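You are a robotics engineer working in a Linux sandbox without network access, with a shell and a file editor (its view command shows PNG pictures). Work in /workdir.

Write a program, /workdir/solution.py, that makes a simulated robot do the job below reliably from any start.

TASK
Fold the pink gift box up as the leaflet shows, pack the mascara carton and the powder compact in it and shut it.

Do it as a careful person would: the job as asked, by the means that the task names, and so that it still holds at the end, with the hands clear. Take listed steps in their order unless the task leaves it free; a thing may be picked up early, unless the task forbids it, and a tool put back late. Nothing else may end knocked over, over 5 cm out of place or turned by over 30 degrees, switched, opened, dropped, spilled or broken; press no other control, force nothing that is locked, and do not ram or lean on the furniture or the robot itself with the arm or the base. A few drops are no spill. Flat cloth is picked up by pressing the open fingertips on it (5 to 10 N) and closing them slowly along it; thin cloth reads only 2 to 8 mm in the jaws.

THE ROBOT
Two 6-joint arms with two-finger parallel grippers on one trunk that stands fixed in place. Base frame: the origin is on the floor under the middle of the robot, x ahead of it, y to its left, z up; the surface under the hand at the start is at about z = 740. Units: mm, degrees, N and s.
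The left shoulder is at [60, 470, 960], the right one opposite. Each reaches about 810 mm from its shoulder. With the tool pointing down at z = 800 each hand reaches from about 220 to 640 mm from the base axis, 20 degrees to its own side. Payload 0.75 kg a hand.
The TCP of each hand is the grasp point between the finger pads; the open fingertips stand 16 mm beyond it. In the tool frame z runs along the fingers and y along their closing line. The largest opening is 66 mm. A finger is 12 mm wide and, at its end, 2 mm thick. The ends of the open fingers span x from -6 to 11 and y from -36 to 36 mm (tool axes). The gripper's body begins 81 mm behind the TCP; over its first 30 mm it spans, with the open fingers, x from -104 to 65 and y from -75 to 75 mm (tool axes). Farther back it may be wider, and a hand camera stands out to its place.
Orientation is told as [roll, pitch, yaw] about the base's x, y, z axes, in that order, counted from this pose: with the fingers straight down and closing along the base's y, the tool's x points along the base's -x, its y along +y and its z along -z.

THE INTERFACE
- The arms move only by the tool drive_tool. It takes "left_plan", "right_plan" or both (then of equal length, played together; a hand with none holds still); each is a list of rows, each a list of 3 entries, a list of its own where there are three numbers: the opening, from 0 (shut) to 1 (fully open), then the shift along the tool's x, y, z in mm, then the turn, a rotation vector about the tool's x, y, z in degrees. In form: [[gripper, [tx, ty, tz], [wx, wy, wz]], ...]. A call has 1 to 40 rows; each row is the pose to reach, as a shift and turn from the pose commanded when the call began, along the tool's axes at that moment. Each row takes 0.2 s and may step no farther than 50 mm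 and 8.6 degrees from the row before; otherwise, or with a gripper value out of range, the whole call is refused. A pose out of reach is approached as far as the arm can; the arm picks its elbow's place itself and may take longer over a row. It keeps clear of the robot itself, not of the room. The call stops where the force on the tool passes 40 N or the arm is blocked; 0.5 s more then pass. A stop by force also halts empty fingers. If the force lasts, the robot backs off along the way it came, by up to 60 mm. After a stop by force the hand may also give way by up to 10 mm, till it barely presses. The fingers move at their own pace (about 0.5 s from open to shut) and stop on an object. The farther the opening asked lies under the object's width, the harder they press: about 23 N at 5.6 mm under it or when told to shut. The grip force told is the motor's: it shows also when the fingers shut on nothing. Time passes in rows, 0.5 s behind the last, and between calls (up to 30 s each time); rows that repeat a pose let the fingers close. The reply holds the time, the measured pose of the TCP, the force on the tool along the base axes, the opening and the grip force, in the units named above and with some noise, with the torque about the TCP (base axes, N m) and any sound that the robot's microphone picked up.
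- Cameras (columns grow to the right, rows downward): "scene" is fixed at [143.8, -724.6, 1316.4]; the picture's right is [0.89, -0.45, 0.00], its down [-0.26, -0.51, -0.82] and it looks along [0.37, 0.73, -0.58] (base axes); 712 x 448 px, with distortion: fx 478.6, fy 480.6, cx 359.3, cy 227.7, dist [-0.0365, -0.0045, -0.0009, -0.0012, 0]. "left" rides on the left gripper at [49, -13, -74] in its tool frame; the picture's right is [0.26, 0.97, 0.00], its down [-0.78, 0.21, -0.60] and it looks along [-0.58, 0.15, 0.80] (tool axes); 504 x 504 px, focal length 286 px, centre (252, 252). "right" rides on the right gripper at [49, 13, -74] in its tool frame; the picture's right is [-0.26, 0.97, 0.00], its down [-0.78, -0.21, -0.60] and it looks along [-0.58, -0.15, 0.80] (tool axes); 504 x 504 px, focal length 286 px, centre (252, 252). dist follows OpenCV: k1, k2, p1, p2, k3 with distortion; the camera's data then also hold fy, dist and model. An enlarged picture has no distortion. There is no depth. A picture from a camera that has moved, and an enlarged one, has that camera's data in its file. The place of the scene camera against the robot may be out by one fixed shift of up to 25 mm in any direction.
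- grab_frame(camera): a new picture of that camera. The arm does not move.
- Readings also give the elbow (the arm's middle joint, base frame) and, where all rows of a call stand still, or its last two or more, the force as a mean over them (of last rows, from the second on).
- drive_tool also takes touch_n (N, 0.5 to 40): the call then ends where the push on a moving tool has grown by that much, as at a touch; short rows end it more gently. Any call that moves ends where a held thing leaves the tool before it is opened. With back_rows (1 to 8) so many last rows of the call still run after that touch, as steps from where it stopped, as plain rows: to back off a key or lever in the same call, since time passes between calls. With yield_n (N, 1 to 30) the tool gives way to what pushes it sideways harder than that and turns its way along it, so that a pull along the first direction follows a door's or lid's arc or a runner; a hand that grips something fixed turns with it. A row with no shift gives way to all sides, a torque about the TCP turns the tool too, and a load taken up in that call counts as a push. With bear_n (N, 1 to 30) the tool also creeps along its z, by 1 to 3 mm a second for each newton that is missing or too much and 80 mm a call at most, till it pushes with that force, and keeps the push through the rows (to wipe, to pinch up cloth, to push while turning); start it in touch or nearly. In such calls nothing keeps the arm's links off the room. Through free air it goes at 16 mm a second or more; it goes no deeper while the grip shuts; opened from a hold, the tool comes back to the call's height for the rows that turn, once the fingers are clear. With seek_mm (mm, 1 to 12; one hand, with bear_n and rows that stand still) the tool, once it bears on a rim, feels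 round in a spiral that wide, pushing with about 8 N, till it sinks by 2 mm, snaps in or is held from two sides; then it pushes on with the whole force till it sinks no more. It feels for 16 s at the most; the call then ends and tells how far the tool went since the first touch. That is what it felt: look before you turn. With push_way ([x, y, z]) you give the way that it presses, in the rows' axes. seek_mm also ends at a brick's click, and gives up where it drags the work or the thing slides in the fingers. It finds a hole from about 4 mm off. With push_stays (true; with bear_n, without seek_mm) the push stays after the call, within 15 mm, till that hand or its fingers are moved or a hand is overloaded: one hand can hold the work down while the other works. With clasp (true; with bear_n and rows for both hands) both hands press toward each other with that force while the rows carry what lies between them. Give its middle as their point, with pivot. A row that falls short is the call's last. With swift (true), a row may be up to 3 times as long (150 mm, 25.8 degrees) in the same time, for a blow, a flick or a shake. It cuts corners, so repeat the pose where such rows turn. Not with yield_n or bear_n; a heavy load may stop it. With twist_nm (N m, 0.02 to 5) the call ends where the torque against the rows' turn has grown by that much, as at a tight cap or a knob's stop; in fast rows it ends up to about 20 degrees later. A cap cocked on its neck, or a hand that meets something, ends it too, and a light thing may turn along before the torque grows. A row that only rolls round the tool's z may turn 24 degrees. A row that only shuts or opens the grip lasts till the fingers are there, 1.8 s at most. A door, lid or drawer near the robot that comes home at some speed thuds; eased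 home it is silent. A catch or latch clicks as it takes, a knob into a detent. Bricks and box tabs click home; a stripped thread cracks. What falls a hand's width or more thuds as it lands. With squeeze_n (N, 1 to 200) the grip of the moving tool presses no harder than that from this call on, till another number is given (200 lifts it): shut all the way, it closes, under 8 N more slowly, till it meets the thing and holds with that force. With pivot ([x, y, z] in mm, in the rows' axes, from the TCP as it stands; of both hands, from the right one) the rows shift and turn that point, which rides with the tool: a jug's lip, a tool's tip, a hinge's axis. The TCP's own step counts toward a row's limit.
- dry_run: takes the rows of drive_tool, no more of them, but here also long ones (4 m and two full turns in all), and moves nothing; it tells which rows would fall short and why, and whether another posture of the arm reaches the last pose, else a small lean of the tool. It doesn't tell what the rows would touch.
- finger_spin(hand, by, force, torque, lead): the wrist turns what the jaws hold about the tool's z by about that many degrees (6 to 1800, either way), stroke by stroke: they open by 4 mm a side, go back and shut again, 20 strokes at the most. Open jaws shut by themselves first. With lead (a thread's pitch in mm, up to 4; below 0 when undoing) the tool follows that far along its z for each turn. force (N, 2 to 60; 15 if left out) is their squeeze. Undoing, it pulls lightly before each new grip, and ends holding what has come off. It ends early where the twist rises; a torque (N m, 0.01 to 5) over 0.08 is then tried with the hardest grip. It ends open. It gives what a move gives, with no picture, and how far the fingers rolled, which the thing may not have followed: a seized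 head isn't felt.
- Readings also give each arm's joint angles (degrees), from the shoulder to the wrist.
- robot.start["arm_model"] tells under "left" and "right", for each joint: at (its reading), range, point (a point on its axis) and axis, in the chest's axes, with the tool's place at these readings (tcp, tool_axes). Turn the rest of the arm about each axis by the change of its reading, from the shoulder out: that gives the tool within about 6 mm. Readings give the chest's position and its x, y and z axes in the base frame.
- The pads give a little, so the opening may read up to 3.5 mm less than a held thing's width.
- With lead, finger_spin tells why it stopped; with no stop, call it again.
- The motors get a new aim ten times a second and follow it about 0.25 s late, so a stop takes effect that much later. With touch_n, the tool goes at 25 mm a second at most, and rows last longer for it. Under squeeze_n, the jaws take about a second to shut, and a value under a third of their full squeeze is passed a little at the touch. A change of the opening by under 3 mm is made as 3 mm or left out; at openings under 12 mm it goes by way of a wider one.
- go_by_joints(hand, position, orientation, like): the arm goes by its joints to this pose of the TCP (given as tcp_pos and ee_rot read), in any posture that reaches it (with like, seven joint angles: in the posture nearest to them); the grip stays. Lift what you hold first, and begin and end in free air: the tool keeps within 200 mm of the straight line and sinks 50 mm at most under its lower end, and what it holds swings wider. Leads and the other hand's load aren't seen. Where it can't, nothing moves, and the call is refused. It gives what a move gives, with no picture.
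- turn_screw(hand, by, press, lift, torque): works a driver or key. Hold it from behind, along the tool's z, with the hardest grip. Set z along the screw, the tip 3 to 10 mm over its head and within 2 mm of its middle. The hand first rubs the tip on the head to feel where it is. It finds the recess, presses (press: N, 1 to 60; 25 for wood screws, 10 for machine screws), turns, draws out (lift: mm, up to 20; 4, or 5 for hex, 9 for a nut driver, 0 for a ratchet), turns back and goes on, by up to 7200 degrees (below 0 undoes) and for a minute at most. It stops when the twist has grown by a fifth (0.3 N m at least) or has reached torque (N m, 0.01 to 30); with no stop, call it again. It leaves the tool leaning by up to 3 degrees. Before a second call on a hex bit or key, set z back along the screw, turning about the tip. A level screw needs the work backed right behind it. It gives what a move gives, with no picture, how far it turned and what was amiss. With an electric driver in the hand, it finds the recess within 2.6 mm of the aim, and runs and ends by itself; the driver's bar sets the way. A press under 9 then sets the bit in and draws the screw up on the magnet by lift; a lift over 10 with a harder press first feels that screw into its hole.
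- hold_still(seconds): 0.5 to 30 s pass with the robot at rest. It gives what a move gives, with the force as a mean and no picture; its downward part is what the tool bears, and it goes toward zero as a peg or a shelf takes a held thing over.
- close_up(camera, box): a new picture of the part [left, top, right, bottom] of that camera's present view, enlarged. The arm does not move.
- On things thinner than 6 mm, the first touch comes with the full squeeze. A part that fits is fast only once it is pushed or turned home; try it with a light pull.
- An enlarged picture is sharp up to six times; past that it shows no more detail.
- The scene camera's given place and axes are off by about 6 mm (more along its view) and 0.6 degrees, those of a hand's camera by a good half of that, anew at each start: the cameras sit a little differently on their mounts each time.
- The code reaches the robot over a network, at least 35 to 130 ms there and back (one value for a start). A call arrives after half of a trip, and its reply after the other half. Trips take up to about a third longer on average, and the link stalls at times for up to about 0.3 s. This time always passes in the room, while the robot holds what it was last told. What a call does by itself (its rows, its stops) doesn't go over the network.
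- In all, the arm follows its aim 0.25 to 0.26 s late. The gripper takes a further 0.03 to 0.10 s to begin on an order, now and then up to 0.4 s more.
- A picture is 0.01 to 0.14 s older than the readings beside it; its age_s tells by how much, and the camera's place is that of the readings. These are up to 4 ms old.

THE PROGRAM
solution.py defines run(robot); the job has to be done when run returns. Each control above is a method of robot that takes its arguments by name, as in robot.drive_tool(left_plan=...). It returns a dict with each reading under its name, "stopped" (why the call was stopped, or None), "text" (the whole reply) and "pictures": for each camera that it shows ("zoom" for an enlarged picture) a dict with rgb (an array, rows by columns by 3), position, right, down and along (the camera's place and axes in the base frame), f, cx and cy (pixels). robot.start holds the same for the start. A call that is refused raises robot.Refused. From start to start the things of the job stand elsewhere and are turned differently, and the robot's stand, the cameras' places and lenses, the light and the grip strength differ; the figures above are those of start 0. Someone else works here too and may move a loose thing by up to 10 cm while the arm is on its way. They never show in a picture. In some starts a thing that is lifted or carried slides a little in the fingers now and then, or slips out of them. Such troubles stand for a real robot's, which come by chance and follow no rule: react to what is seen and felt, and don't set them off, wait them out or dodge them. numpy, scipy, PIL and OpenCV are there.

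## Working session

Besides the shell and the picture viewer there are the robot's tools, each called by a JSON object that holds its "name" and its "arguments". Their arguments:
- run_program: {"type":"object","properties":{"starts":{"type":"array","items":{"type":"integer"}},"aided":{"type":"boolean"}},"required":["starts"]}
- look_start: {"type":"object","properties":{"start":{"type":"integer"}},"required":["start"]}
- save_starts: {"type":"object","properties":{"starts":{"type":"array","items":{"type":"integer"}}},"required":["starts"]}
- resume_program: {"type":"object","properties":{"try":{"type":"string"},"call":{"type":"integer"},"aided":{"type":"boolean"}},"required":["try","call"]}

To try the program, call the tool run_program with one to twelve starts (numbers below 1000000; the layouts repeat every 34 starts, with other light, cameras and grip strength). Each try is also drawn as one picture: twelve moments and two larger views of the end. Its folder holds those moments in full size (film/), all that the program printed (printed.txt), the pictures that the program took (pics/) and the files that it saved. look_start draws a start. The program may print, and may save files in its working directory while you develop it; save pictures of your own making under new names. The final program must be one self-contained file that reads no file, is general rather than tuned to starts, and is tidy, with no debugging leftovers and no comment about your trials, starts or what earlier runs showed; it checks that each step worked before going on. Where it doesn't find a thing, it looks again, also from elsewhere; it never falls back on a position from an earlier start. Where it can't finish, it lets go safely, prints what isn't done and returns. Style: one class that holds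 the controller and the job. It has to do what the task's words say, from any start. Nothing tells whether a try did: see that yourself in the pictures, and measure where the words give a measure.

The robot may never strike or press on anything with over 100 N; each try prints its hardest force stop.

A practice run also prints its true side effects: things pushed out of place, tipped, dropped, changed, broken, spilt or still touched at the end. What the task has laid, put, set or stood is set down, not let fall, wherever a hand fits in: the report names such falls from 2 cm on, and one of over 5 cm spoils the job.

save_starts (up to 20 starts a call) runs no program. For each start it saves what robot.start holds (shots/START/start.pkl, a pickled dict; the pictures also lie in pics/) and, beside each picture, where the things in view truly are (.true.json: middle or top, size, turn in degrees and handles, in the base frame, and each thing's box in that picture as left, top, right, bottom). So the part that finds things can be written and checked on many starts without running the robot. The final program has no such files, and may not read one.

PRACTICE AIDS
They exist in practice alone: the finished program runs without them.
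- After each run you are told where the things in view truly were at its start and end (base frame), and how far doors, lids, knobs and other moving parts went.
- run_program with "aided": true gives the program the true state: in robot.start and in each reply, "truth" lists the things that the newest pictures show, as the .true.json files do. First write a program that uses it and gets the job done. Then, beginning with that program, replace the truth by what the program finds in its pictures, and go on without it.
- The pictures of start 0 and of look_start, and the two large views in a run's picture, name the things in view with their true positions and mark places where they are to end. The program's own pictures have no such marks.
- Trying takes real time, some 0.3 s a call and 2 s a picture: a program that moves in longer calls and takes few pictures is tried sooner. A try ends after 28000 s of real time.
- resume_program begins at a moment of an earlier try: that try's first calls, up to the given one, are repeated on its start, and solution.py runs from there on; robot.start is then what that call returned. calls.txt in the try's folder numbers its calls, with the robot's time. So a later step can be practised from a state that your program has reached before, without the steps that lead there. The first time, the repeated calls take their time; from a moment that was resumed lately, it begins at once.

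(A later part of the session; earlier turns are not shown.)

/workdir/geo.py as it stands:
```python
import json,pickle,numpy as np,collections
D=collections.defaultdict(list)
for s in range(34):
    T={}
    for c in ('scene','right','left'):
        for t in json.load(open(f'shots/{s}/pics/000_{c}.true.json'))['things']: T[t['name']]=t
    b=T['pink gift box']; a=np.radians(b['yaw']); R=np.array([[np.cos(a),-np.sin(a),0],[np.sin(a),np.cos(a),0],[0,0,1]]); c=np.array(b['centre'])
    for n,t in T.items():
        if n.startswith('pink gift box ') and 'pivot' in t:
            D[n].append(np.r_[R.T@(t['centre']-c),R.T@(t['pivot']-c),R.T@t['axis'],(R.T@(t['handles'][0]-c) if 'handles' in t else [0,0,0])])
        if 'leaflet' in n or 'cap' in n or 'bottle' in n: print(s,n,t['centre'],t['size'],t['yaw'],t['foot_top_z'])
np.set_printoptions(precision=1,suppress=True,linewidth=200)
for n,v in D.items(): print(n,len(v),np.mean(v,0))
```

View /workdir/runs/003_start11/film.png

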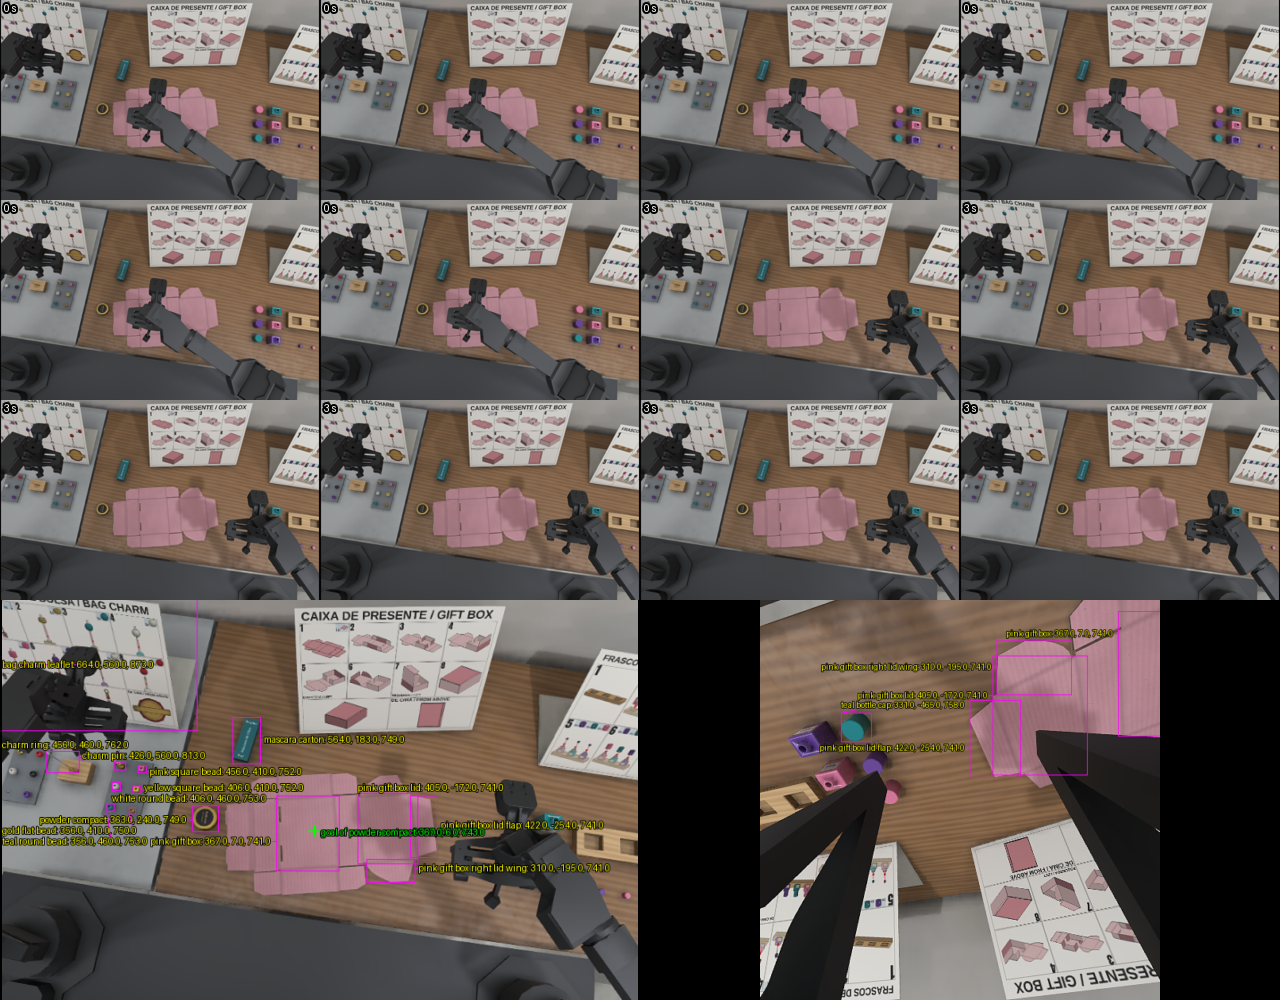

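```bash
cd /workdir; cat > rect.py <<'E'
import json,numpy as np,cv2
def load(p):
    c=json.load(open(p+'.json')); c={k:(np.array(v) if isinstance(v,list) else v) for k,v in c.items()}
    c['rgb']=cv2.imread(p+'.png')[:,:,::-1].copy(); return c
def proj(c,P):
    d=P-c['position']; z=d@c['along']
    return np.stack([c['f']*(d@c['right'])/z+c['cx'],c['f']*(d@c['down'])/z+c['cy']],-1)
a=np.radians(-168); R=np.array([[np.cos(a),-np.sin(a),0],[np.sin(a),np.cos(a),0],[0,0,1]]); c0=np.array([367,7,743.])
S=4
v,u=np.meshgrid(np.arange(-200,310,1/S),np.arange(-150,150,1/S))
P=np.stack([u,v,0*u],-1)@R.T+c0
out=np.zeros(u.shape+(3,),np.uint8)
for n in ('007','008','009'):
    c=load(f'runs/003_start11/pics/{n}_zoom'); uv=proj(c,P).astype(np.float32)-0.5
    im=cv2.remap(c['rgb'],uv[...,0],uv[...,1],cv2.INTER_CUBIC); m=(uv[...,0]>2)&(uv[...,0]<709)&(uv[...,1]>2)&(uv[...,1]<446)
    out[m]=im[m]
out=np.clip(out*1.6,0,255).astype(np.uint8)
cv2.imwrite('pics/rect.png',out[:,:,::-1])
E
python3 rect.py; python3 -c "import scipy,cv2,numpy;print(scipy.__version__,cv2.__version__,numpy.__version__)"; pip list 2>/dev/null
```

```text
1.16.1 4.12.0 2.3.5
```

View /workdir/pics/rect.png

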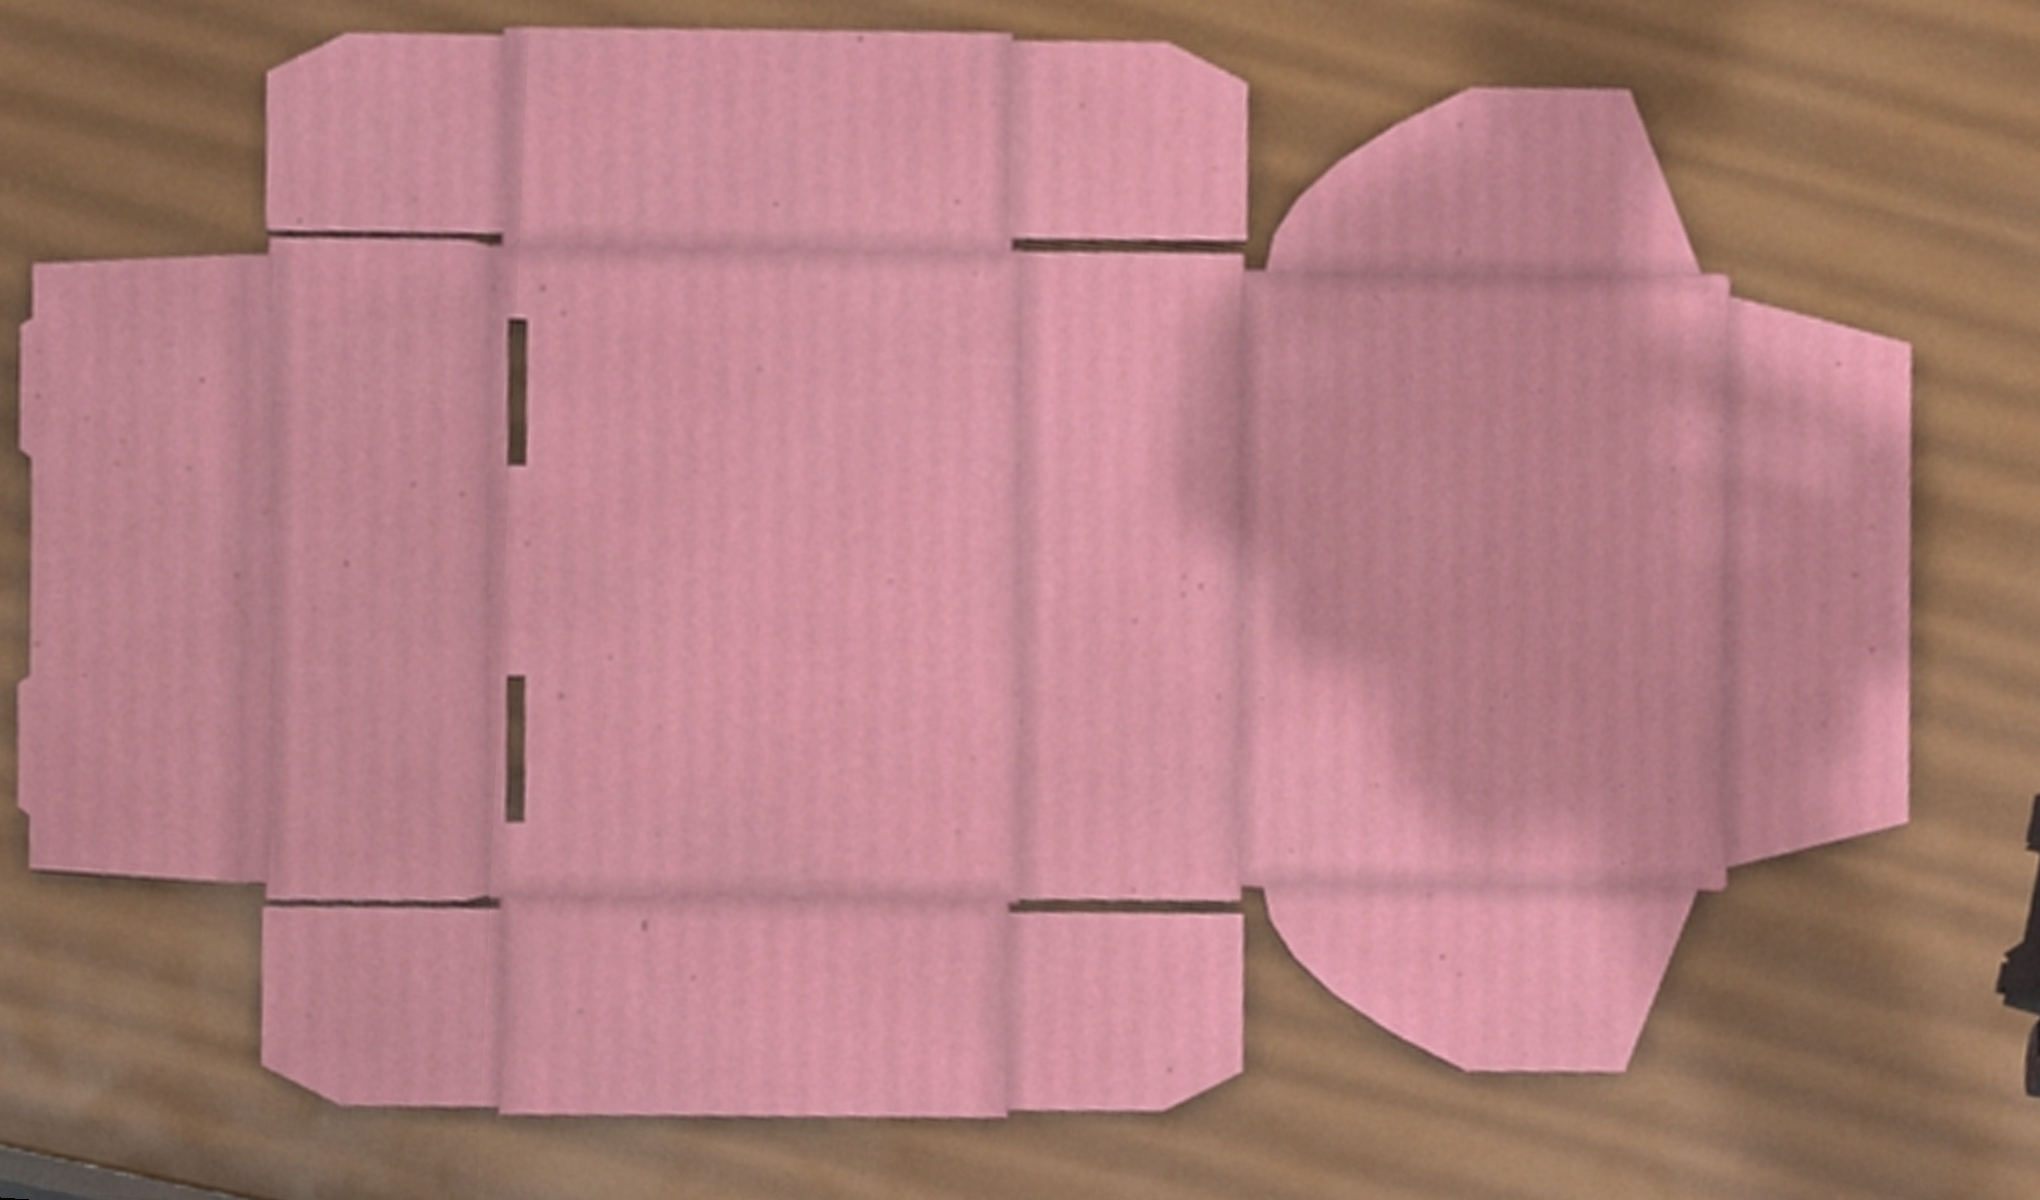

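```bash
cd /workdir; cat > solution.py <<'E'
import json,os,pickle,numpy as np
from scipy.spatial.transform import Rotation as Rot
np.set_printoptions(precision=1,suppress=True,linewidth=200)
R0=np.diag([-1.,1,-1])
def rpy(a): return Rot.from_euler('xyz',a,degrees=True).as_matrix()@R0
def run(robot):
    print(os.getcwd(), os.path.exists('/workdir/geo.py'))
    print([a for a in dir(robot) if not a.startswith('_')])
    last=robot.start; log=[]
    cmd={h:[np.array(last[h+'_tcp_pos']),rpy([0,0,0])] for h in ('left','right')}
    def go(h,p,a,g=1,n=None,**kw):
        nonlocal last
        P,R=cmd[h]; d=R.T@(np.array(p)-P); w=np.degrees(Rot.from_matrix(R.T@rpy(a)).as_rotvec())
        n=n or int(max(np.linalg.norm(d)/30,np.linalg.norm(w)/8))+1
        rows=[[g,list(d*k/n),list(w*k/n)] for k in range(1,n+1)]
        last=robot.drive_tool(**{h+'_plan':rows},**kw)
        cmd[h]=[np.array(p,float),rpy(a)]
        print(h,p,a,'->',np.array(last[h+'_tcp_pos'])-p,np.array(last[h+'_ee_rot'])-a,last[h+'_contact_force'],last[h+'_joint angles'],last['stopped'],last['t'])
    def pic(h):
        r=robot.grab_frame(camera=h); log.append({k:v for k,v in r.items() if k!='pictures'}); log.append({k:v for k,v in last.items() if k!='pictures'}); print(r['text'])
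    print(robot.dry_run(right_plan=[[1,[0,0,600],[0,0,0]]])['text'])
    print(robot.dry_run(right_plan=[[1,[0,0,10],[0,0,0]]])['text'])
    for p,a in (([330,-60,950],[0,0,0]),([330,-60,900],[0,0,0]),([330,-60,850],[0,0,0]),([330,-60,900],[0,0,0]),([330,-60,900],[0,0,60]),([330,-60,850],[30,0,0]),([330,-60,850],[-20,0,0]),([400,-60,850],[0,20,0])):
        go('right',p,a); pic('right')
    go('right',[330,-60,850],[0,0,0],g=0); pic('right')
    for k in range(1,8): go('right',[330+2*k,-60,850],[0,0,0],g=0)
    for k in range(6,-1,-1): go('right',[330+2*k,-60,850],[0,0,0],g=0)
    for k in range(1,8): go('right',[330,-60+2*k,850],[0,0,0],g=0)
    for k in range(6,-1,-1): go('right',[330,-60+2*k,850],[0,0,0],g=0)
    for k in range(1,8): go('right',[330,-60,850+2*k],[0,0,0],g=0)
    for k in range(6,-1,-1): go('right',[330,-60,850+2*k],[0,0,0],g=0)
    go('right',[330,-60,780],[0,0,0],g=0)
    for z in range(776,736,-4): go('right',[330,-60,z],[0,0,0],g=0)
    pic('right')
    for z in range(744,780,4): go('right',[330,-60,z],[0,0,0],g=0)
    go('right',[330,-60,730],[0,0,0],g=0,n=20,touch_n=3); print(last['text'])
    last=robot.drive_tool(right_plan=[[0,[0,0,0],[0,0,0]]]*2); print(last['text'])
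    last=robot.drive_tool(right_plan=[[0,[0,0,0],[0,0,0]]]*10,bear_n=8,push_stays=True); print(last['text'])
    robot.close_up(camera='scene',box=[280,180,460,300])
    pickle.dump(log,open('log.pkl','wb'))
E
```

```text
(no output)
```

{"name": "run_program", "arguments": {"starts": [11], "aided": true}}

```text
start 11: the program ran to its end; ended at 71 s after 87 calls; force stops 0; side effects: giftbox is still touched; picture: runs/004_start11/film.png
truly, at the start (base frame, mm): pink gift box middle [367.0, 7.0, 741.0], turned -168.0 degrees; mascara carton middle [564.0, 183.0, 749.0], turned -96.0 degrees; pink gift box inside top [367.0, 6.0, 743.0], turned -168.0 degrees; powder compact middle [363.0, 240.0, 749.0], turned -178.0 degrees; yellow square bead middle [406.0, 410.0, 752.0], turned -90.0 degrees; pink square bead middle [456.0, 410.0, 752.0], turned -90.0 degrees; charm ring middle [456.0, 460.0, 762.0], turned -90.0 degrees; white round bead middle [406.0, 460.0, 753.0], turned -90.0 degrees; gold flat bead middle [356.0, 410.0, 750.0], turned -90.0 degrees; teal round bead middle [356.0, 460.0, 753.0], turned -90.0 degrees; charm pin middle [426.0, 560.0, 813.0], turned -90.0 degrees; pink gift box right side middle [260.0, -15.0, 741.0], turned to -0.0 degrees (shut 90.0, open 0.0); pink gift box right back ear middle [279.0, -106.0, 741.0], turned to 0.0 degrees (shut 90.0, open 0.0); pink gift box right front ear middle [241.0, 76.0, 741.0], turned to -0.0 degrees (shut 90.0, open 0.0); pink gift box back wall middle [386.0, -85.0, 741.0], turned to -0.0 degrees (shut 90.0, open 0.0); pink gift box front wall middle [348.0, 100.0, 741.0], turned to -0.0 degrees (shut 90.0, open 0.0)
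truly, at the end (base frame, mm): pink gift box middle [366.0, 7.0, 741.0], turned -168.0 degrees; mascara carton middle [564.0, 183.0, 749.0], turned -96.0 degrees; powder compact middle [363.0, 240.0, 749.0], turned -178.0 degrees; pink gift box back wall middle [386.0, -85.0, 741.0], turned to 0.0 degrees (shut 90.0, open 0.0); pink gift box right back ear middle [279.0, -106.0, 742.0], turned to 0.0 degrees (shut 90.0, open 0.0); pink gift box right side middle [260.0, -16.0, 742.0], turned to 0.0 degrees (shut 90.0, open 0.0); pink gift box lid middle [405.0, -172.0, 742.0], turned to -0.0 degrees (shut 90.0, open 0.0); pink gift box right lid wing middle [310.0, -195.0, 742.0], turned to 0.0 degrees (shut 90.0, open 0.0); pink gift box right front ear middle [240.0, 75.0, 742.0], turned to 0.0 degrees (shut 90.0, open 0.0); pink gift box front wall middle [347.0, 99.0, 742.0], turned to -0.0 degrees (shut 90.0, open 0.0); pink gift box left back ear middle [492.0, -61.0, 742.0], turned to 0.0 degrees (shut 90.0, open 0.0); pink gift box left side middle [473.0, 30.0, 742.0], turned to 0.0 degrees (shut 90.0, open 0.0); pink gift box wall top middle [340.0, 129.0, 742.0], turned to -0.0 degrees (shut 90.0, open 0.0); pink gift box left lid wing middle [501.0, -155.0, 742.0], turned to 0.0 degrees (shut 90.0, open 0.0); pink gift box inner wall middle [334.0, 159.0, 742.0], turned to -0.0 degrees (shut 90.0, open 0.0); pink gift box left front ear middle [454.0, 120.0, 742.0], turned to 0.0 degrees (shut 90.0, open 0.0)
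truly, parts that move: pink gift box right side turns from 90 (shut) to 0 (open) degrees: -0 at the start, -0 to -0 on the way, 0 at the end; pink gift box right back ear turns from 90 (shut) to 0 (open) degrees: 0 at the start, 0 to 0 on the way, 0 at the end; pink gift box right front ear turns from 90 (shut) to 0 (open) degrees: -0 at the start, -0 to -0 on the way, 0 at the end; pink gift box back wall turns from 90 (shut) to 0 (open) degrees: -0 at the start, -0 to -0 on the way, 0 at the end; pink gift box front wall turns from 90 (shut) to 0 (open) degrees: -0 at the start, -0 to -0 on the way, -0 at the end; pink gift box right lid wing turns from 90 (shut) to 0 (open) degrees: 0 at the start, 0 to 0 on the way, 0 at the end; pink gift box lid turns from 90 (shut) to 0 (open) degrees: -0 at the start, -0 to -0 on the way, -0 at the end; pink gift box left back ear turns from 90 (shut) to 0 (open) degrees: 0 at the start, 0 to 0 on the way, 0 at the end
9, 391.0, 994.8]
left_ee_rot: [0.2, 0.7, 0.1]
left_contact_force: [-0.2, -0.4, -0.7]
left_torque: [0.04, 0.03, 0.0]
left_width: 66.1
left_gripper_force: 0.1
left_joint angles: [12.1, 5.4, 0.0, 95.8, 0.0, 79.5, 12.1]
left_elbow: [146.0, 452.1, 1253.0]
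right_tcp_pos: [326.8, -63.1, 763.7]
right_ee_rot: [-0.7, 0.8, -0.2]
right_contact_force: [0.0, -0.7, -0.3]
right_torque: [0.08, -0.06, -0.02]
right_width: 0.0
right_gripper_force: 25.1
right_joint angles: [56.6, 42.7, 0.0, 83.3, 0.4, 55.0, 56.5]
right_elbow: [196.1, -262.9, 1139.8]
right joints allow a turn about the tool's z of: [110.0, -230.0]
chest position: [-0.0, -0.1, 960.0]
chest axes: [[1.0, 0.0, 0.0], [0.0, 1.0, 0.0], [0.0, 0.0, 1.0]]
stopped in row 6 (right hand): the force on the tool changed by as much as was asked; the commanded pose now lies on the row's line, as far along as the tool got
t: 68.3
left_tcp_pos: [430.9, 391.0, 994.8]
left_ee_rot: [0.2, 0.7, 0.1]
left_contact_force: [-0.5, 0.0, 0.2]
left_mean force: [0.41, -0.2, 0.19]
left_torque: [0.06, -0.05, 0.03]
left_width: 66.1
left_gripper_force: 0.0
left_joint angles: [12.1, 5.4, 0.0, 95.8, 0.0, 79.5, 12.1]
left_elbow: [146.0, 452.1, 1253.0]
right_tcp_pos: [326.7, -63.1, 763.9]
right_ee_rot: [-0.8, 0.8, -0.2]
right_contact_force: [-3.9, -5.3, 0.5]
right_mean force: [-2.45, -3.72, 0.08]
right_torque: [0.17, -0.06, -0.03]
right_width: 0.0
right_gripper_force: 25.1
right_joint angles: [56.6, 42.7, 0.0, 83.2, 0.4, 55.2, 56.5]
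right_elbow: [196.1, -262.9, 1139.8]
right joints allow a turn about the tool's z of: [110.0, -230.0]
chest position: [-0.0, -0.1, 960.0]
chest axes: [[1.0, 0.0, 0.0], [0.0, 1.0, 0.0], [0.0, 0.0, 1.0]]
t: 70.9
left_tcp_pos: [430.9, 391.0, 994.8]
left_ee_rot: [0.2, 0.7, 0.1]
left_contact_force: [0.5, -0.5, -0.2]
left_mean force: [0.31, -0.36, 0.04]
left_torque: [0.01, -0.02, 0.0]
left_width: 66.1
left_gripper_force: 0.0
left_joint angles: [12.1, 5.4, 0.0, 95.8, 0.0, 79.5, 12.1]
left_elbow: [146.0, 452.1, 1253.0]
right_tcp_pos: [329.1, -59.7, 760.3]
right_ee_rot: [0.3, 0.1, -0.2]
right_contact_force: [-3.2, -3.1, 11.5]
right_mean force: [-3.1, -4.79, 8.37]
right_still pressing with: 8
right_torque: [-0.18, 0.23, 0.0]
right_width: 0.0
right_gripper_force: 25.1
right_joint angles: [56.6, 43.2, 0.0, 83.2, 0.4, 53.5, 56.5]
right_elbow: [197.0, -262.1, 1138.1]
right joints allow a turn about the tool's z of: [110.0, -230.0]
chest position: [-0.1, -0.1, 960.0]
chest axes: [[1.0, 0.0, 0.0001], [0.0, 1.0, 0.0], [-0.0001, 0.0, 1.0]]
```

```bash
cd /workdir; ls runs/004_start11 runs/004_start11/pics | head -40; head -20 runs/004_start11/printed.txt; grep -E '^right \[' runs/004_start11/printed.txt
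```

```text
runs/004_start11:
calls.txt
film
film.png
log.pkl
pics
printed.txt
solution.py

runs/004_start11/pics:
000_left.json
000_left.png
000_right.json
000_right.png
000_scene.json
000_scene.png
004_right.json
004_right.png
006_right.json
006_right.png
008_right.json
008_right.png
010_right.json
010_right.png
013_right.json
013_right.png
015_right.json
015_right.png
017_right.json
017_right.png
020_right.json
020_right.png
022_right.json
022_right.png
084_right.json
084_right.png
099_zoom.json
099_zoom.png
/workdir/runs/004_start11 True
['Refused', 'start']
right hand would fall short: row 1 (row 1: joint 2 at its end (1 is at the shoulder); short by 135.0 mm and 0.0 degrees; no clear posture reaches the last pose from here)
every row is in reach
right [330, -60, 950] [0, 0, 0] -> [-1.3 -1.8 -9.4] [-2.   1.2  0. ] [6.3, 9.4, 0.6] [56.7, 29.8, 0.0, 69.8, 0.0, 82.6, 56.6] None 1.6
taken
right [330, -60, 900] [0, 0, 0] -> [-0.8 -0.4 11.7] [ 0.  -0.1  0.1] [1.2, 2.2, 2.8] [56.7, 29.8, 0.0, 75.6, 0.0, 74.6, 56.6] None 2.7
taken
right [330, -60, 850] [0, 0, 0] -> [-0.5 -0.1 10.8] [ 0.  -0.1  0.1] [0.4, 1.5, 3.1] [56.7, 33.3, 0.0, 79.8, 0.0, 66.9, 56.6] None 3.8
taken
right [330, -60, 900] [0, 0, 0] -> [ -3.2  -4.2 -15.3] [-2.1  1.3  0. ] [-1.1, -0.1, -3.8] [56.7, 32.2, 0.0, 76.7, 0.0, 73.5, 56.6] None 4.9
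taken
right [330, -60, 900] [0, 0, 60] -> [ -2.5  -3.3 -11.1] [ 0.2  2.3 -0.4] [-0.9, -0.6, -4.4] [56.6, 32.1, 0.0, 76.2, 0.1, 74.1, -3.1] None 7.3
taken
right [330, -60, 850] [30, 0, 0] -> [-3.7 -2.1 -9.4] [-1.5  1.4  0.7] [5.6, 7.2, -1.5] [49.0, 25.3, 0.0, 104.0, 35.8, 34.9, 21.6] None 9.8
taken
right [330, -60, 850] [-20, 0, 0] -> [-0.8 -3.   5.4] [ 0.1  0.2 -0.2] [-5.1, -9.3, -0.5] [60.4, 46.2, 0.0, 59.6, -9.4, 91.8, 61.6] None 11.9
taken
right [400, -60, 850] [0, 20, 0] -> [-1.4 -1.2  5.5] [-0.5  0.  -0.1] [-10.0, -10.3, -0.5] [45.2, 55.2, 0.0, 42.3, 13.9, 97.0, 45.2] None 13.4
taken
right [330, -60, 950] [0, 0, 0] -> [-1.3 -1.8 -9.4] [-2.   1.2  0. ] [6.3, 9.4, 0.6] [56.7, 29.8, 0.0, 69.8, 0.0, 82.6, 56.6] None 1.6
right [330, -60, 900] [0, 0, 0] -> [-0.8 -0.4 11.7] [ 0.  -0.1  0.1] [1.2, 2.2, 2.8] [56.7, 29.8, 0.0, 75.6, 0.0, 74.6, 56.6] None 2.7
right [330, -60, 850] [0, 0, 0] -> [-0.5 -0.1 10.8] [ 0.  -0.1  0.1] [0.4, 1.5, 3.1] [56.7, 33.3, 0.0, 79.8, 0.0, 66.9, 56.6] None 3.8
right [330, -60, 900] [0, 0, 0] -> [ -3.2  -4.2 -15.3] [-2.1  1.3  0. ] [-1.1, -0.1, -3.8] [56.7, 32.2, 0.0, 76.7, 0.0, 73.5, 56.6] None 4.9
right [330, -60, 900] [0, 0, 60] -> [ -2.5  -3.3 -11.1] [ 0.2  2.3 -0.4] [-0.9, -0.6, -4.4] [56.6, 32.1, 0.0, 76.2, 0.1, 74.1, -3.1] None 7.3
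right [330, -60, 850] [30, 0, 0] -> [-3.7 -2.1 -9.4] [-1.5  1.4  0.7] [5.6, 7.2, -1.5] [49.0, 25.3, 0.0, 104.0, 35.8, 34.9, 21.6] None 9.8
right [330, -60, 850] [-20, 0, 0] -> [-0.8 -3.   5.4] [ 0.1  0.2 -0.2] [-5.1, -9.3, -0.5] [60.4, 46.2, 0.0, 59.6, -9.4, 91.8, 61.6] None 11.9
right [400, -60, 850] [0, 20, 0] -> [-1.4 -1.2  5.5] [-0.5  0.  -0.1] [-10.0, -10.3, -0.5] [45.2, 55.2, 0.0, 42.3, 13.9, 97.0, 45.2] None 13.4
right [330, -60, 850] [0, 0, 0] -> [ -2.1  -3.5 -10.1] [-1.5  1.7 -0.3] [5.1, 9.1, -1.0] [56.4, 35.8, 0.0, 79.8, 0.7, 66.7, 56.3] None 14.8
right [332, -60, 850] [0, 0, 0] -> [ -4.6  -4.  -10. ] [-1.5  1.4 -0.2] [2.3, 2.1, -1.8] [56.5, 35.5, 0.0, 80.1, 0.4, 66.4, 56.4] None 15.7
right [334, -60, 850] [0, 0, 0] -> [-5.5 -3.5 -9.4] [-1.4  1.3 -0.2] [-1.2, -1.4, -3.1] [56.4, 35.6, 0.0, 80.0, 0.4, 66.4, 56.4] None 16.6
right [336, -60, 850] [0, 0, 0] -> [-5.1 -4.2 -8.6] [-1.3  1.2 -0.2] [-2.0, -2.2, -3.4] [56.1, 35.6, 0.0, 79.8, 0.4, 66.4, 56.1] None 17.4
right [338, -60, 850] [0, 0, 0] -> [-5.4 -4.1 -7.7] [-1.1  1.2 -0.2] [-2.2, -3.2, -3.5] [56.0, 35.6, 0.0, 79.6, 0.4, 66.5, 56.0] None 18.2
right [340, -60, 850] [0, 0, 0] -> [-4.1 -3.9 -5.4] [-0.9  1.  -0.3] [-2.1, -3.3, -2.8] [55.7, 35.6, 0.0, 79.1, 0.4, 66.7, 55.7] None 19.0
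right [342, -60, 850] [0, 0, 0] -> [-3.8 -3.1 -3.3] [-0.7  0.9 -0.3] [-2.8, -3.9, -1.8] [55.5, 35.6, 0.0, 78.6, 0.4, 66.9, 55.5] None 19.9
right [344, -60, 850] [0, 0, 0] -> [-4.2 -3.1 -2.2] [-0.6  0.8 -0.2] [-4.1, -4.4, -1.0] [55.4, 35.6, 0.0, 78.3, 0.4, 67.1, 55.4] None 20.7
right [342, -60, 850] [0, 0, 0] -> [-1.7 -3.2 -1.9] [-0.6  0.8 -0.2] [0.2, -0.1, -0.7] [55.3, 35.6, 0.0, 78.3, 0.4, 67.1, 55.3] None 21.5
right [340, -60, 850] [0, 0, 0] -> [ 0.3 -3.2 -1.9] [-0.6  0.8 -0.2] [1.6, 0.9, -0.7] [55.3, 35.6, 0.0, 78.3, 0.4, 67.1, 55.3] None 22.3
right [338, -60, 850] [0, 0, 0] -> [ 0.1 -3.1 -3.1] [-0.7  0.9 -0.2] [4.6, 5.2, -0.6] [55.5, 35.6, 0.0, 78.6, 0.4, 66.9, 55.5] None 23.1
right [336, -60, 850] [0, 0, 0] -> [-0.4 -3.7 -5. ] [-1.   1.1 -0.2] [4.5, 6.2, -0.9] [55.7, 35.6, 0.0, 79.0, 0.4, 66.8, 55.7] None 23.9
right [334, -60, 850] [0, 0, 0] -> [-1.2 -4.  -6.8] [-1.2  1.2 -0.2] [5.3, 6.3, -1.2] [56.0, 35.6, 0.0, 79.4, 0.4, 66.7, 56.0] None 24.7
right [332, -60, 850] [0, 0, 0] -> [-1.2 -4.2 -8.3] [-1.3  1.3 -0.2] [5.7, 7.9, -0.9] [56.1, 35.5, 0.0, 79.8, 0.4, 66.5, 56.1] None 25.5
right [330, -60, 850] [0, 0, 0] -> [-1.3 -4.6 -9.7] [-1.4  1.4 -0.2] [7.3, 9.8, -1.8] [56.3, 35.5, 0.0, 80.1, 0.4, 66.3, 56.3] None 26.3
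right [330, -58, 850] [0, 0, 0] -> [-1.8 -6.2 -9.8] [-1.4  1.4 -0.2] [-0.2, 1.8, -1.9] [56.4, 35.5, 0.0, 80.1, 0.4, 66.3, 56.4] None 27.1
right [330, -56, 850] [0, 0, 0] -> [-2.7 -5.7 -8.8] [-1.2  1.2 -0.2] [-1.7, -3.1, -3.2] [56.6, 35.5, 0.0, 79.8, 0.4, 66.3, 56.6] None 27.9
right [330, -54, 850] [0, 0, 0] -> [-1.7 -5.6 -6.3] [-1.   1.1 -0.2] [-2.3, -3.7, -1.9] [56.7, 35.5, 0.0, 79.3, 0.4, 66.6, 56.6] None 28.7
right [330, -52, 850] [0, 0, 0] -> [-1.8 -5.4 -3.5] [-0.8  0.9 -0.2] [-2.9, -4.0, -1.8] [56.8, 35.5, 0.0, 78.8, 0.4, 66.9, 56.8] None 29.5
right [330, -50, 850] [0, 0, 0] -> [-0.8 -4.9 -1.5] [-0.5  0.7 -0.2] [-3.5, -6.1, -1.8] [56.9, 35.5, 0.0, 78.3, 0.4, 67.1, 56.9] None 30.3
right [330, -48, 850] [0, 0, 0] -> [-0.7 -5.5  0.7] [-0.3  0.6 -0.2] [-3.7, -7.3, -0.2] [57.0, 35.5, 0.0, 77.9, 0.4, 67.2, 57.0] None 31.1
right [330, -46, 850] [0, 0, 0] -> [-0.3 -4.   4.2] [ 0.   0.4 -0.2] [-4.9, -7.6, -0.3] [57.1, 35.5, 0.0, 77.1, 0.4, 67.5, 57.1] None 31.9
right [330, -48, 850] [0, 0, 0] -> [-0.4 -1.9  4.2] [ 0.   0.4 -0.2] [-0.7, -0.5, 1.6] [57.1, 35.5, 0.0, 77.1, 0.4, 67.5, 57.2] None 32.7
right [330, -50, 850] [0, 0, 0] -> [-0.9 -0.8  3.3] [-0.1  0.5 -0.2] [2.3, 4.3, 1.1] [57.1, 35.5, 0.0, 77.3, 0.4, 67.5, 57.2] None 33.5
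right [330, -52, 850] [0, 0, 0] -> [-2.1 -1.5  0. ] [-0.4  0.7 -0.2] [2.5, 4.9, 0.1] [57.1, 35.5, 0.0, 78.0, 0.4, 67.2, 57.1] None 34.4
right [330, -54, 850] [0, 0, 0] -> [-2.9 -1.1 -2. ] [-0.6  0.8 -0.2] [3.2, 6.5, 0.7] [57.1, 35.5, 0.0, 78.4, 0.4, 67.0, 57.1] None 35.2
right [330, -56, 850] [0, 0, 0] -> [-2.7 -1.6 -4.8] [-0.9  1.  -0.2] [3.7, 6.5, -0.4] [56.9, 35.5, 0.0, 79.0, 0.4, 66.7, 56.9] None 36.0
right [330, -58, 850] [0, 0, 0] -> [-3.4 -2.5 -7.6] [-1.2  1.2 -0.2] [3.7, 7.9, -2.0] [56.8, 35.5, 0.0, 79.6, 0.4, 66.5, 56.8] None 36.8
right [330, -60, 850] [0, 0, 0] -> [-3.7 -2.4 -9.3] [-1.4  1.3 -0.2] [5.2, 8.8, -1.6] [56.7, 35.5, 0.0, 80.0, 0.4, 66.4, 56.6] None 37.6
right [330, -60, 852] [0, 0, 0] -> [ -3.7  -2.5 -11.4] [-1.4  1.3 -0.2] [5.7, 8.9, -1.9] [56.7, 35.5, 0.0, 80.0, 0.4, 66.4, 56.6] None 38.4
right [330, -60, 854] [0, 0, 0] -> [ -3.6  -2.2 -12.1] [-1.3  1.2 -0.2] [4.1, 7.5, -3.5] [56.7, 35.4, 0.0, 80.0, 0.4, 66.4, 56.6] None 39.2
right [330, -60, 856] [0, 0, 0] -> [ -4.1  -2.9 -12.6] [-1.4  1.3 -0.2] [2.9, 5.7, -3.6] [56.7, 35.2, 0.0, 80.0, 0.4, 66.7, 56.6] None 40.0
right [330, -60, 858] [0, 0, 0] -> [ -4.1  -3.3 -12.8] [-1.4  1.3 -0.2] [3.3, 5.2, -3.5] [56.7, 35.0, 0.0, 80.0, 0.4, 66.9, 56.6] None 40.8
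right [330, -60, 860] [0, 0, 0] -> [ -4.3  -4.1 -13.5] [-1.6  1.4 -0.2] [1.9, 2.4, -4.5] [56.6, 34.8, 0.0, 80.0, 0.4, 67.3, 56.6] None 41.6
right [330, -60, 862] [0, 0, 0] -> [ -4.6  -4.9 -14.3] [-1.8  1.5 -0.2] [0.4, 1.1, -4.1] [56.6, 34.7, 0.0, 80.0, 0.4, 67.6, 56.6] None 42.4
right [330, -60, 864] [0, 0, 0] -> [ -4.8  -5.3 -15.5] [-1.8  1.6 -0.2] [-0.7, 0.1, -4.6] [56.6, 34.6, 0.0, 80.0, 0.4, 67.8, 56.6] None 43.2
right [330, -60, 862] [0, 0, 0] -> [ -4.5  -5.  -13.1] [-1.7  1.5 -0.2] [-0.5, -0.5, -3.1] [56.6, 34.6, 0.0, 79.9, 0.4, 67.8, 56.6] None 44.0
right [330, -60, 860] [0, 0, 0] -> [ -4.5  -5.  -11.1] [-1.7  1.5 -0.2] [-0.1, 1.9, -3.1] [56.6, 34.6, 0.0, 79.9, 0.4, 67.8, 56.6] None 44.8
right [330, -60, 858] [0, 0, 0] -> [-4.  -4.1 -9.1] [-1.5  1.4 -0.2] [2.3, 3.9, -1.0] [56.6, 34.6, 0.0, 79.9, 0.4, 67.6, 56.6] None 45.6
right [330, -60, 856] [0, 0, 0] -> [-3.6 -3.2 -7.1] [-1.3  1.2 -0.2] [2.4, 4.7, -0.9] [56.6, 34.6, 0.0, 79.9, 0.4, 67.3, 56.6] None 46.4
right [330, -60, 854] [0, 0, 0] -> [-2.8 -2.  -5.1] [-1.   1.  -0.2] [4.6, 5.5, 0.1] [56.6, 34.6, 0.0, 79.9, 0.4, 66.9, 56.6] None 47.2
right [330, -60, 852] [0, 0, 0] -> [-2.5 -1.6 -3.1] [-0.9  1.  -0.2] [4.5, 6.1, 0.0] [56.6, 34.6, 0.0, 79.9, 0.4, 66.8, 56.6] None 48.0
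right [330, -60, 850] [0, 0, 0] -> [-2.2 -1.  -1. ] [-0.7  0.8 -0.2] [3.9, 3.9, -0.1] [56.6, 34.6, 0.0, 79.9, 0.4, 66.5, 56.6] None 48.8
right [330, -60, 780] [0, 0, 0] -> [-0.5  1.2 10. ] [ 0.4  0.1 -0.2] [0.7, 1.5, 1.7] [56.6, 40.0, 0.0, 82.7, 0.4, 57.1, 56.5] None 50.0
right [330, -60, 776] [0, 0, 0] -> [-0.5  1.1  8.6] [ 0.4  0.1 -0.2] [1.3, 1.7, 2.3] [56.6, 40.5, 0.0, 82.9, 0.4, 56.4, 56.5] None 50.8
right [330, -60, 772] [0, 0, 0] -> [-0.8  0.5  9.8] [ 0.4  0.1 -0.2] [0.7, 1.6, 3.2] [56.6, 40.7, 0.0, 83.2, 0.4, 55.9, 56.5] None 51.7
right [330, -60, 768] [0, 0, 0] -> [-0.9  0.7  9.1] [ 0.4  0.1 -0.2] [1.8, 2.1, 2.3] [56.6, 41.2, 0.0, 83.2, 0.4, 55.3, 56.5] None 52.5
right [330, -60, 764] [0, 0, 0] -> [-0.9  0.3  8.7] [ 0.3  0.1 -0.2] [0.5, 0.3, 2.7] [56.6, 41.7, 0.0, 83.2, 0.4, 54.9, 56.5] None 53.3
right [330, -60, 760] [0, 0, 0] -> [-1.1  0.5  8.9] [ 0.3  0.2 -0.2] [-0.1, 0.5, 2.5] [56.6, 42.2, 0.0, 83.2, 0.4, 54.5, 56.5] None 54.1
right [330, -60, 756] [0, 0, 0] -> [-0.9  0.7  9.6] [ 0.4  0.1 -0.2] [0.5, 2.2, 2.9] [56.6, 42.5, 0.0, 83.2, 0.4, 54.0, 56.5] None 54.9
right [330, -60, 752] [0, 0, 0] -> [-0.7  0.8  9.2] [ 0.4  0.1 -0.2] [1.3, 0.8, 2.5] [56.6, 43.0, 0.0, 83.3, 0.4, 53.4, 56.5] None 55.7
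right [330, -60, 748] [0, 0, 0] -> [-0.7  1.1 12.5] [ 0.5  0.  -0.2] [0.7, -0.7, 7.7] [56.6, 43.1, 0.0, 83.3, 0.4, 53.2, 56.5] None 56.5
right [330, -60, 744] [0, 0, 0] -> [-0.2  1.5 16.5] [ 0.7 -0.1 -0.2] [-3.6, -4.3, 13.6] [56.6, 43.1, 0.0, 83.3, 0.4, 53.0, 56.5] None 57.3
right [330, -60, 740] [0, 0, 0] -> [ 0.4  2.3 20.5] [ 0.9 -0.2 -0.2] [-5.0, -7.1, 19.3] [56.6, 43.1, 0.0, 83.3, 0.4, 52.7, 56.5] None 58.1
right [330, -60, 744] [0, 0, 0] -> [ 0.5  2.4 16.4] [ 0.9 -0.3 -0.2] [-1.0, -3.7, 17.8] [56.6, 43.1, 0.0, 83.3, 0.4, 52.7, 56.5] None 59.0
right [330, -60, 748] [0, 0, 0] -> [ 0.5  2.4 12.4] [ 0.9 -0.3 -0.2] [-0.6, -1.0, 12.9] [56.6, 43.1, 0.0, 83.3, 0.4, 52.7, 56.5] None 59.8
right [330, -60, 752] [0, 0, 0] -> [0.5 2.3 8.4] [ 0.9 -0.2 -0.2] [0.9, 2.7, 9.4] [56.6, 43.1, 0.0, 83.3, 0.4, 52.7, 56.5] None 60.6
right [330, -60, 756] [0, 0, 0] -> [-0.5  1.3  4.3] [ 0.6  0.  -0.2] [2.5, 2.8, 4.6] [56.6, 43.1, 0.0, 83.3, 0.4, 53.1, 56.5] None 61.4
right [330, -60, 760] [0, 0, 0] -> [-1.8 -0.7  0.3] [ 0.   0.3 -0.2] [0.2, 2.0, 1.0] [56.6, 43.1, 0.0, 83.3, 0.4, 53.8, 56.5] None 62.2
right [330, -60, 764] [0, 0, 0] -> [-2.9 -2.4 -3.7] [-0.5  0.7 -0.2] [1.1, 3.6, -1.8] [56.6, 43.1, 0.0, 83.3, 0.4, 54.4, 56.5] None 63.0
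right [330, -60, 768] [0, 0, 0] -> [-4.  -4.  -7.5] [-0.9  1.  -0.2] [2.4, 2.5, -3.9] [56.6, 43.1, 0.0, 83.3, 0.4, 54.9, 56.5] None 63.8
right [330, -60, 772] [0, 0, 0] -> [ -4.8  -5.3 -11.7] [-1.3  1.2 -0.2] [3.0, 5.2, -4.9] [56.6, 43.1, 0.0, 83.3, 0.4, 55.4, 56.5] None 64.6
right [330, -60, 776] [0, 0, 0] -> [ -5.1  -5.7 -12.8] [-1.4  1.3 -0.2] [2.6, 4.3, -5.4] [56.6, 42.8, 0.0, 83.3, 0.4, 55.9, 56.5] None 65.5
right [330, -60, 730] [0, 0, 0] -> [-3.2 -3.1 33.7] [-0.7  0.8 -0.2] [0.0, -0.7, -0.3] [56.6, 42.7, 0.0, 83.3, 0.4, 55.0, 56.5] stopped in row 6 (right hand): the force on the tool changed by as much as was asked; the commanded pose now lies on the row's line, as far along as the tool got 67.3
```

```bash
cd /workdir; cat > mont.py <<'E'
import sys
from PIL import Image,ImageDraw
out=sys.argv[1]; cols=int(sys.argv[2]); fs=sys.argv[3:]
ims=[Image.open(f).convert('RGB') for f in fs]
w=max(i.size[0] for i in ims); h=max(i.size[1] for i in ims)
W=Image.new('RGB',(w*cols,h*((len(ims)+cols-1)//cols)))
for i,im in enumerate(ims):
    ImageDraw.Draw(im).text((3,3),fs[i].split('/')[-1],fill=(255,255,0))
    W.paste(im,(w*(i%cols),h*(i//cols)))
if W.size[0]>2000: W=W.resize((2000,int(W.size[1]*2000/W.size[0])),Image.LANCZOS)
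W.save(out)
E
python3 mont.py pics/m.png 4 runs/004_start11/pics/0[0-9][0-9]_right.png
```

```text
(no output)
```

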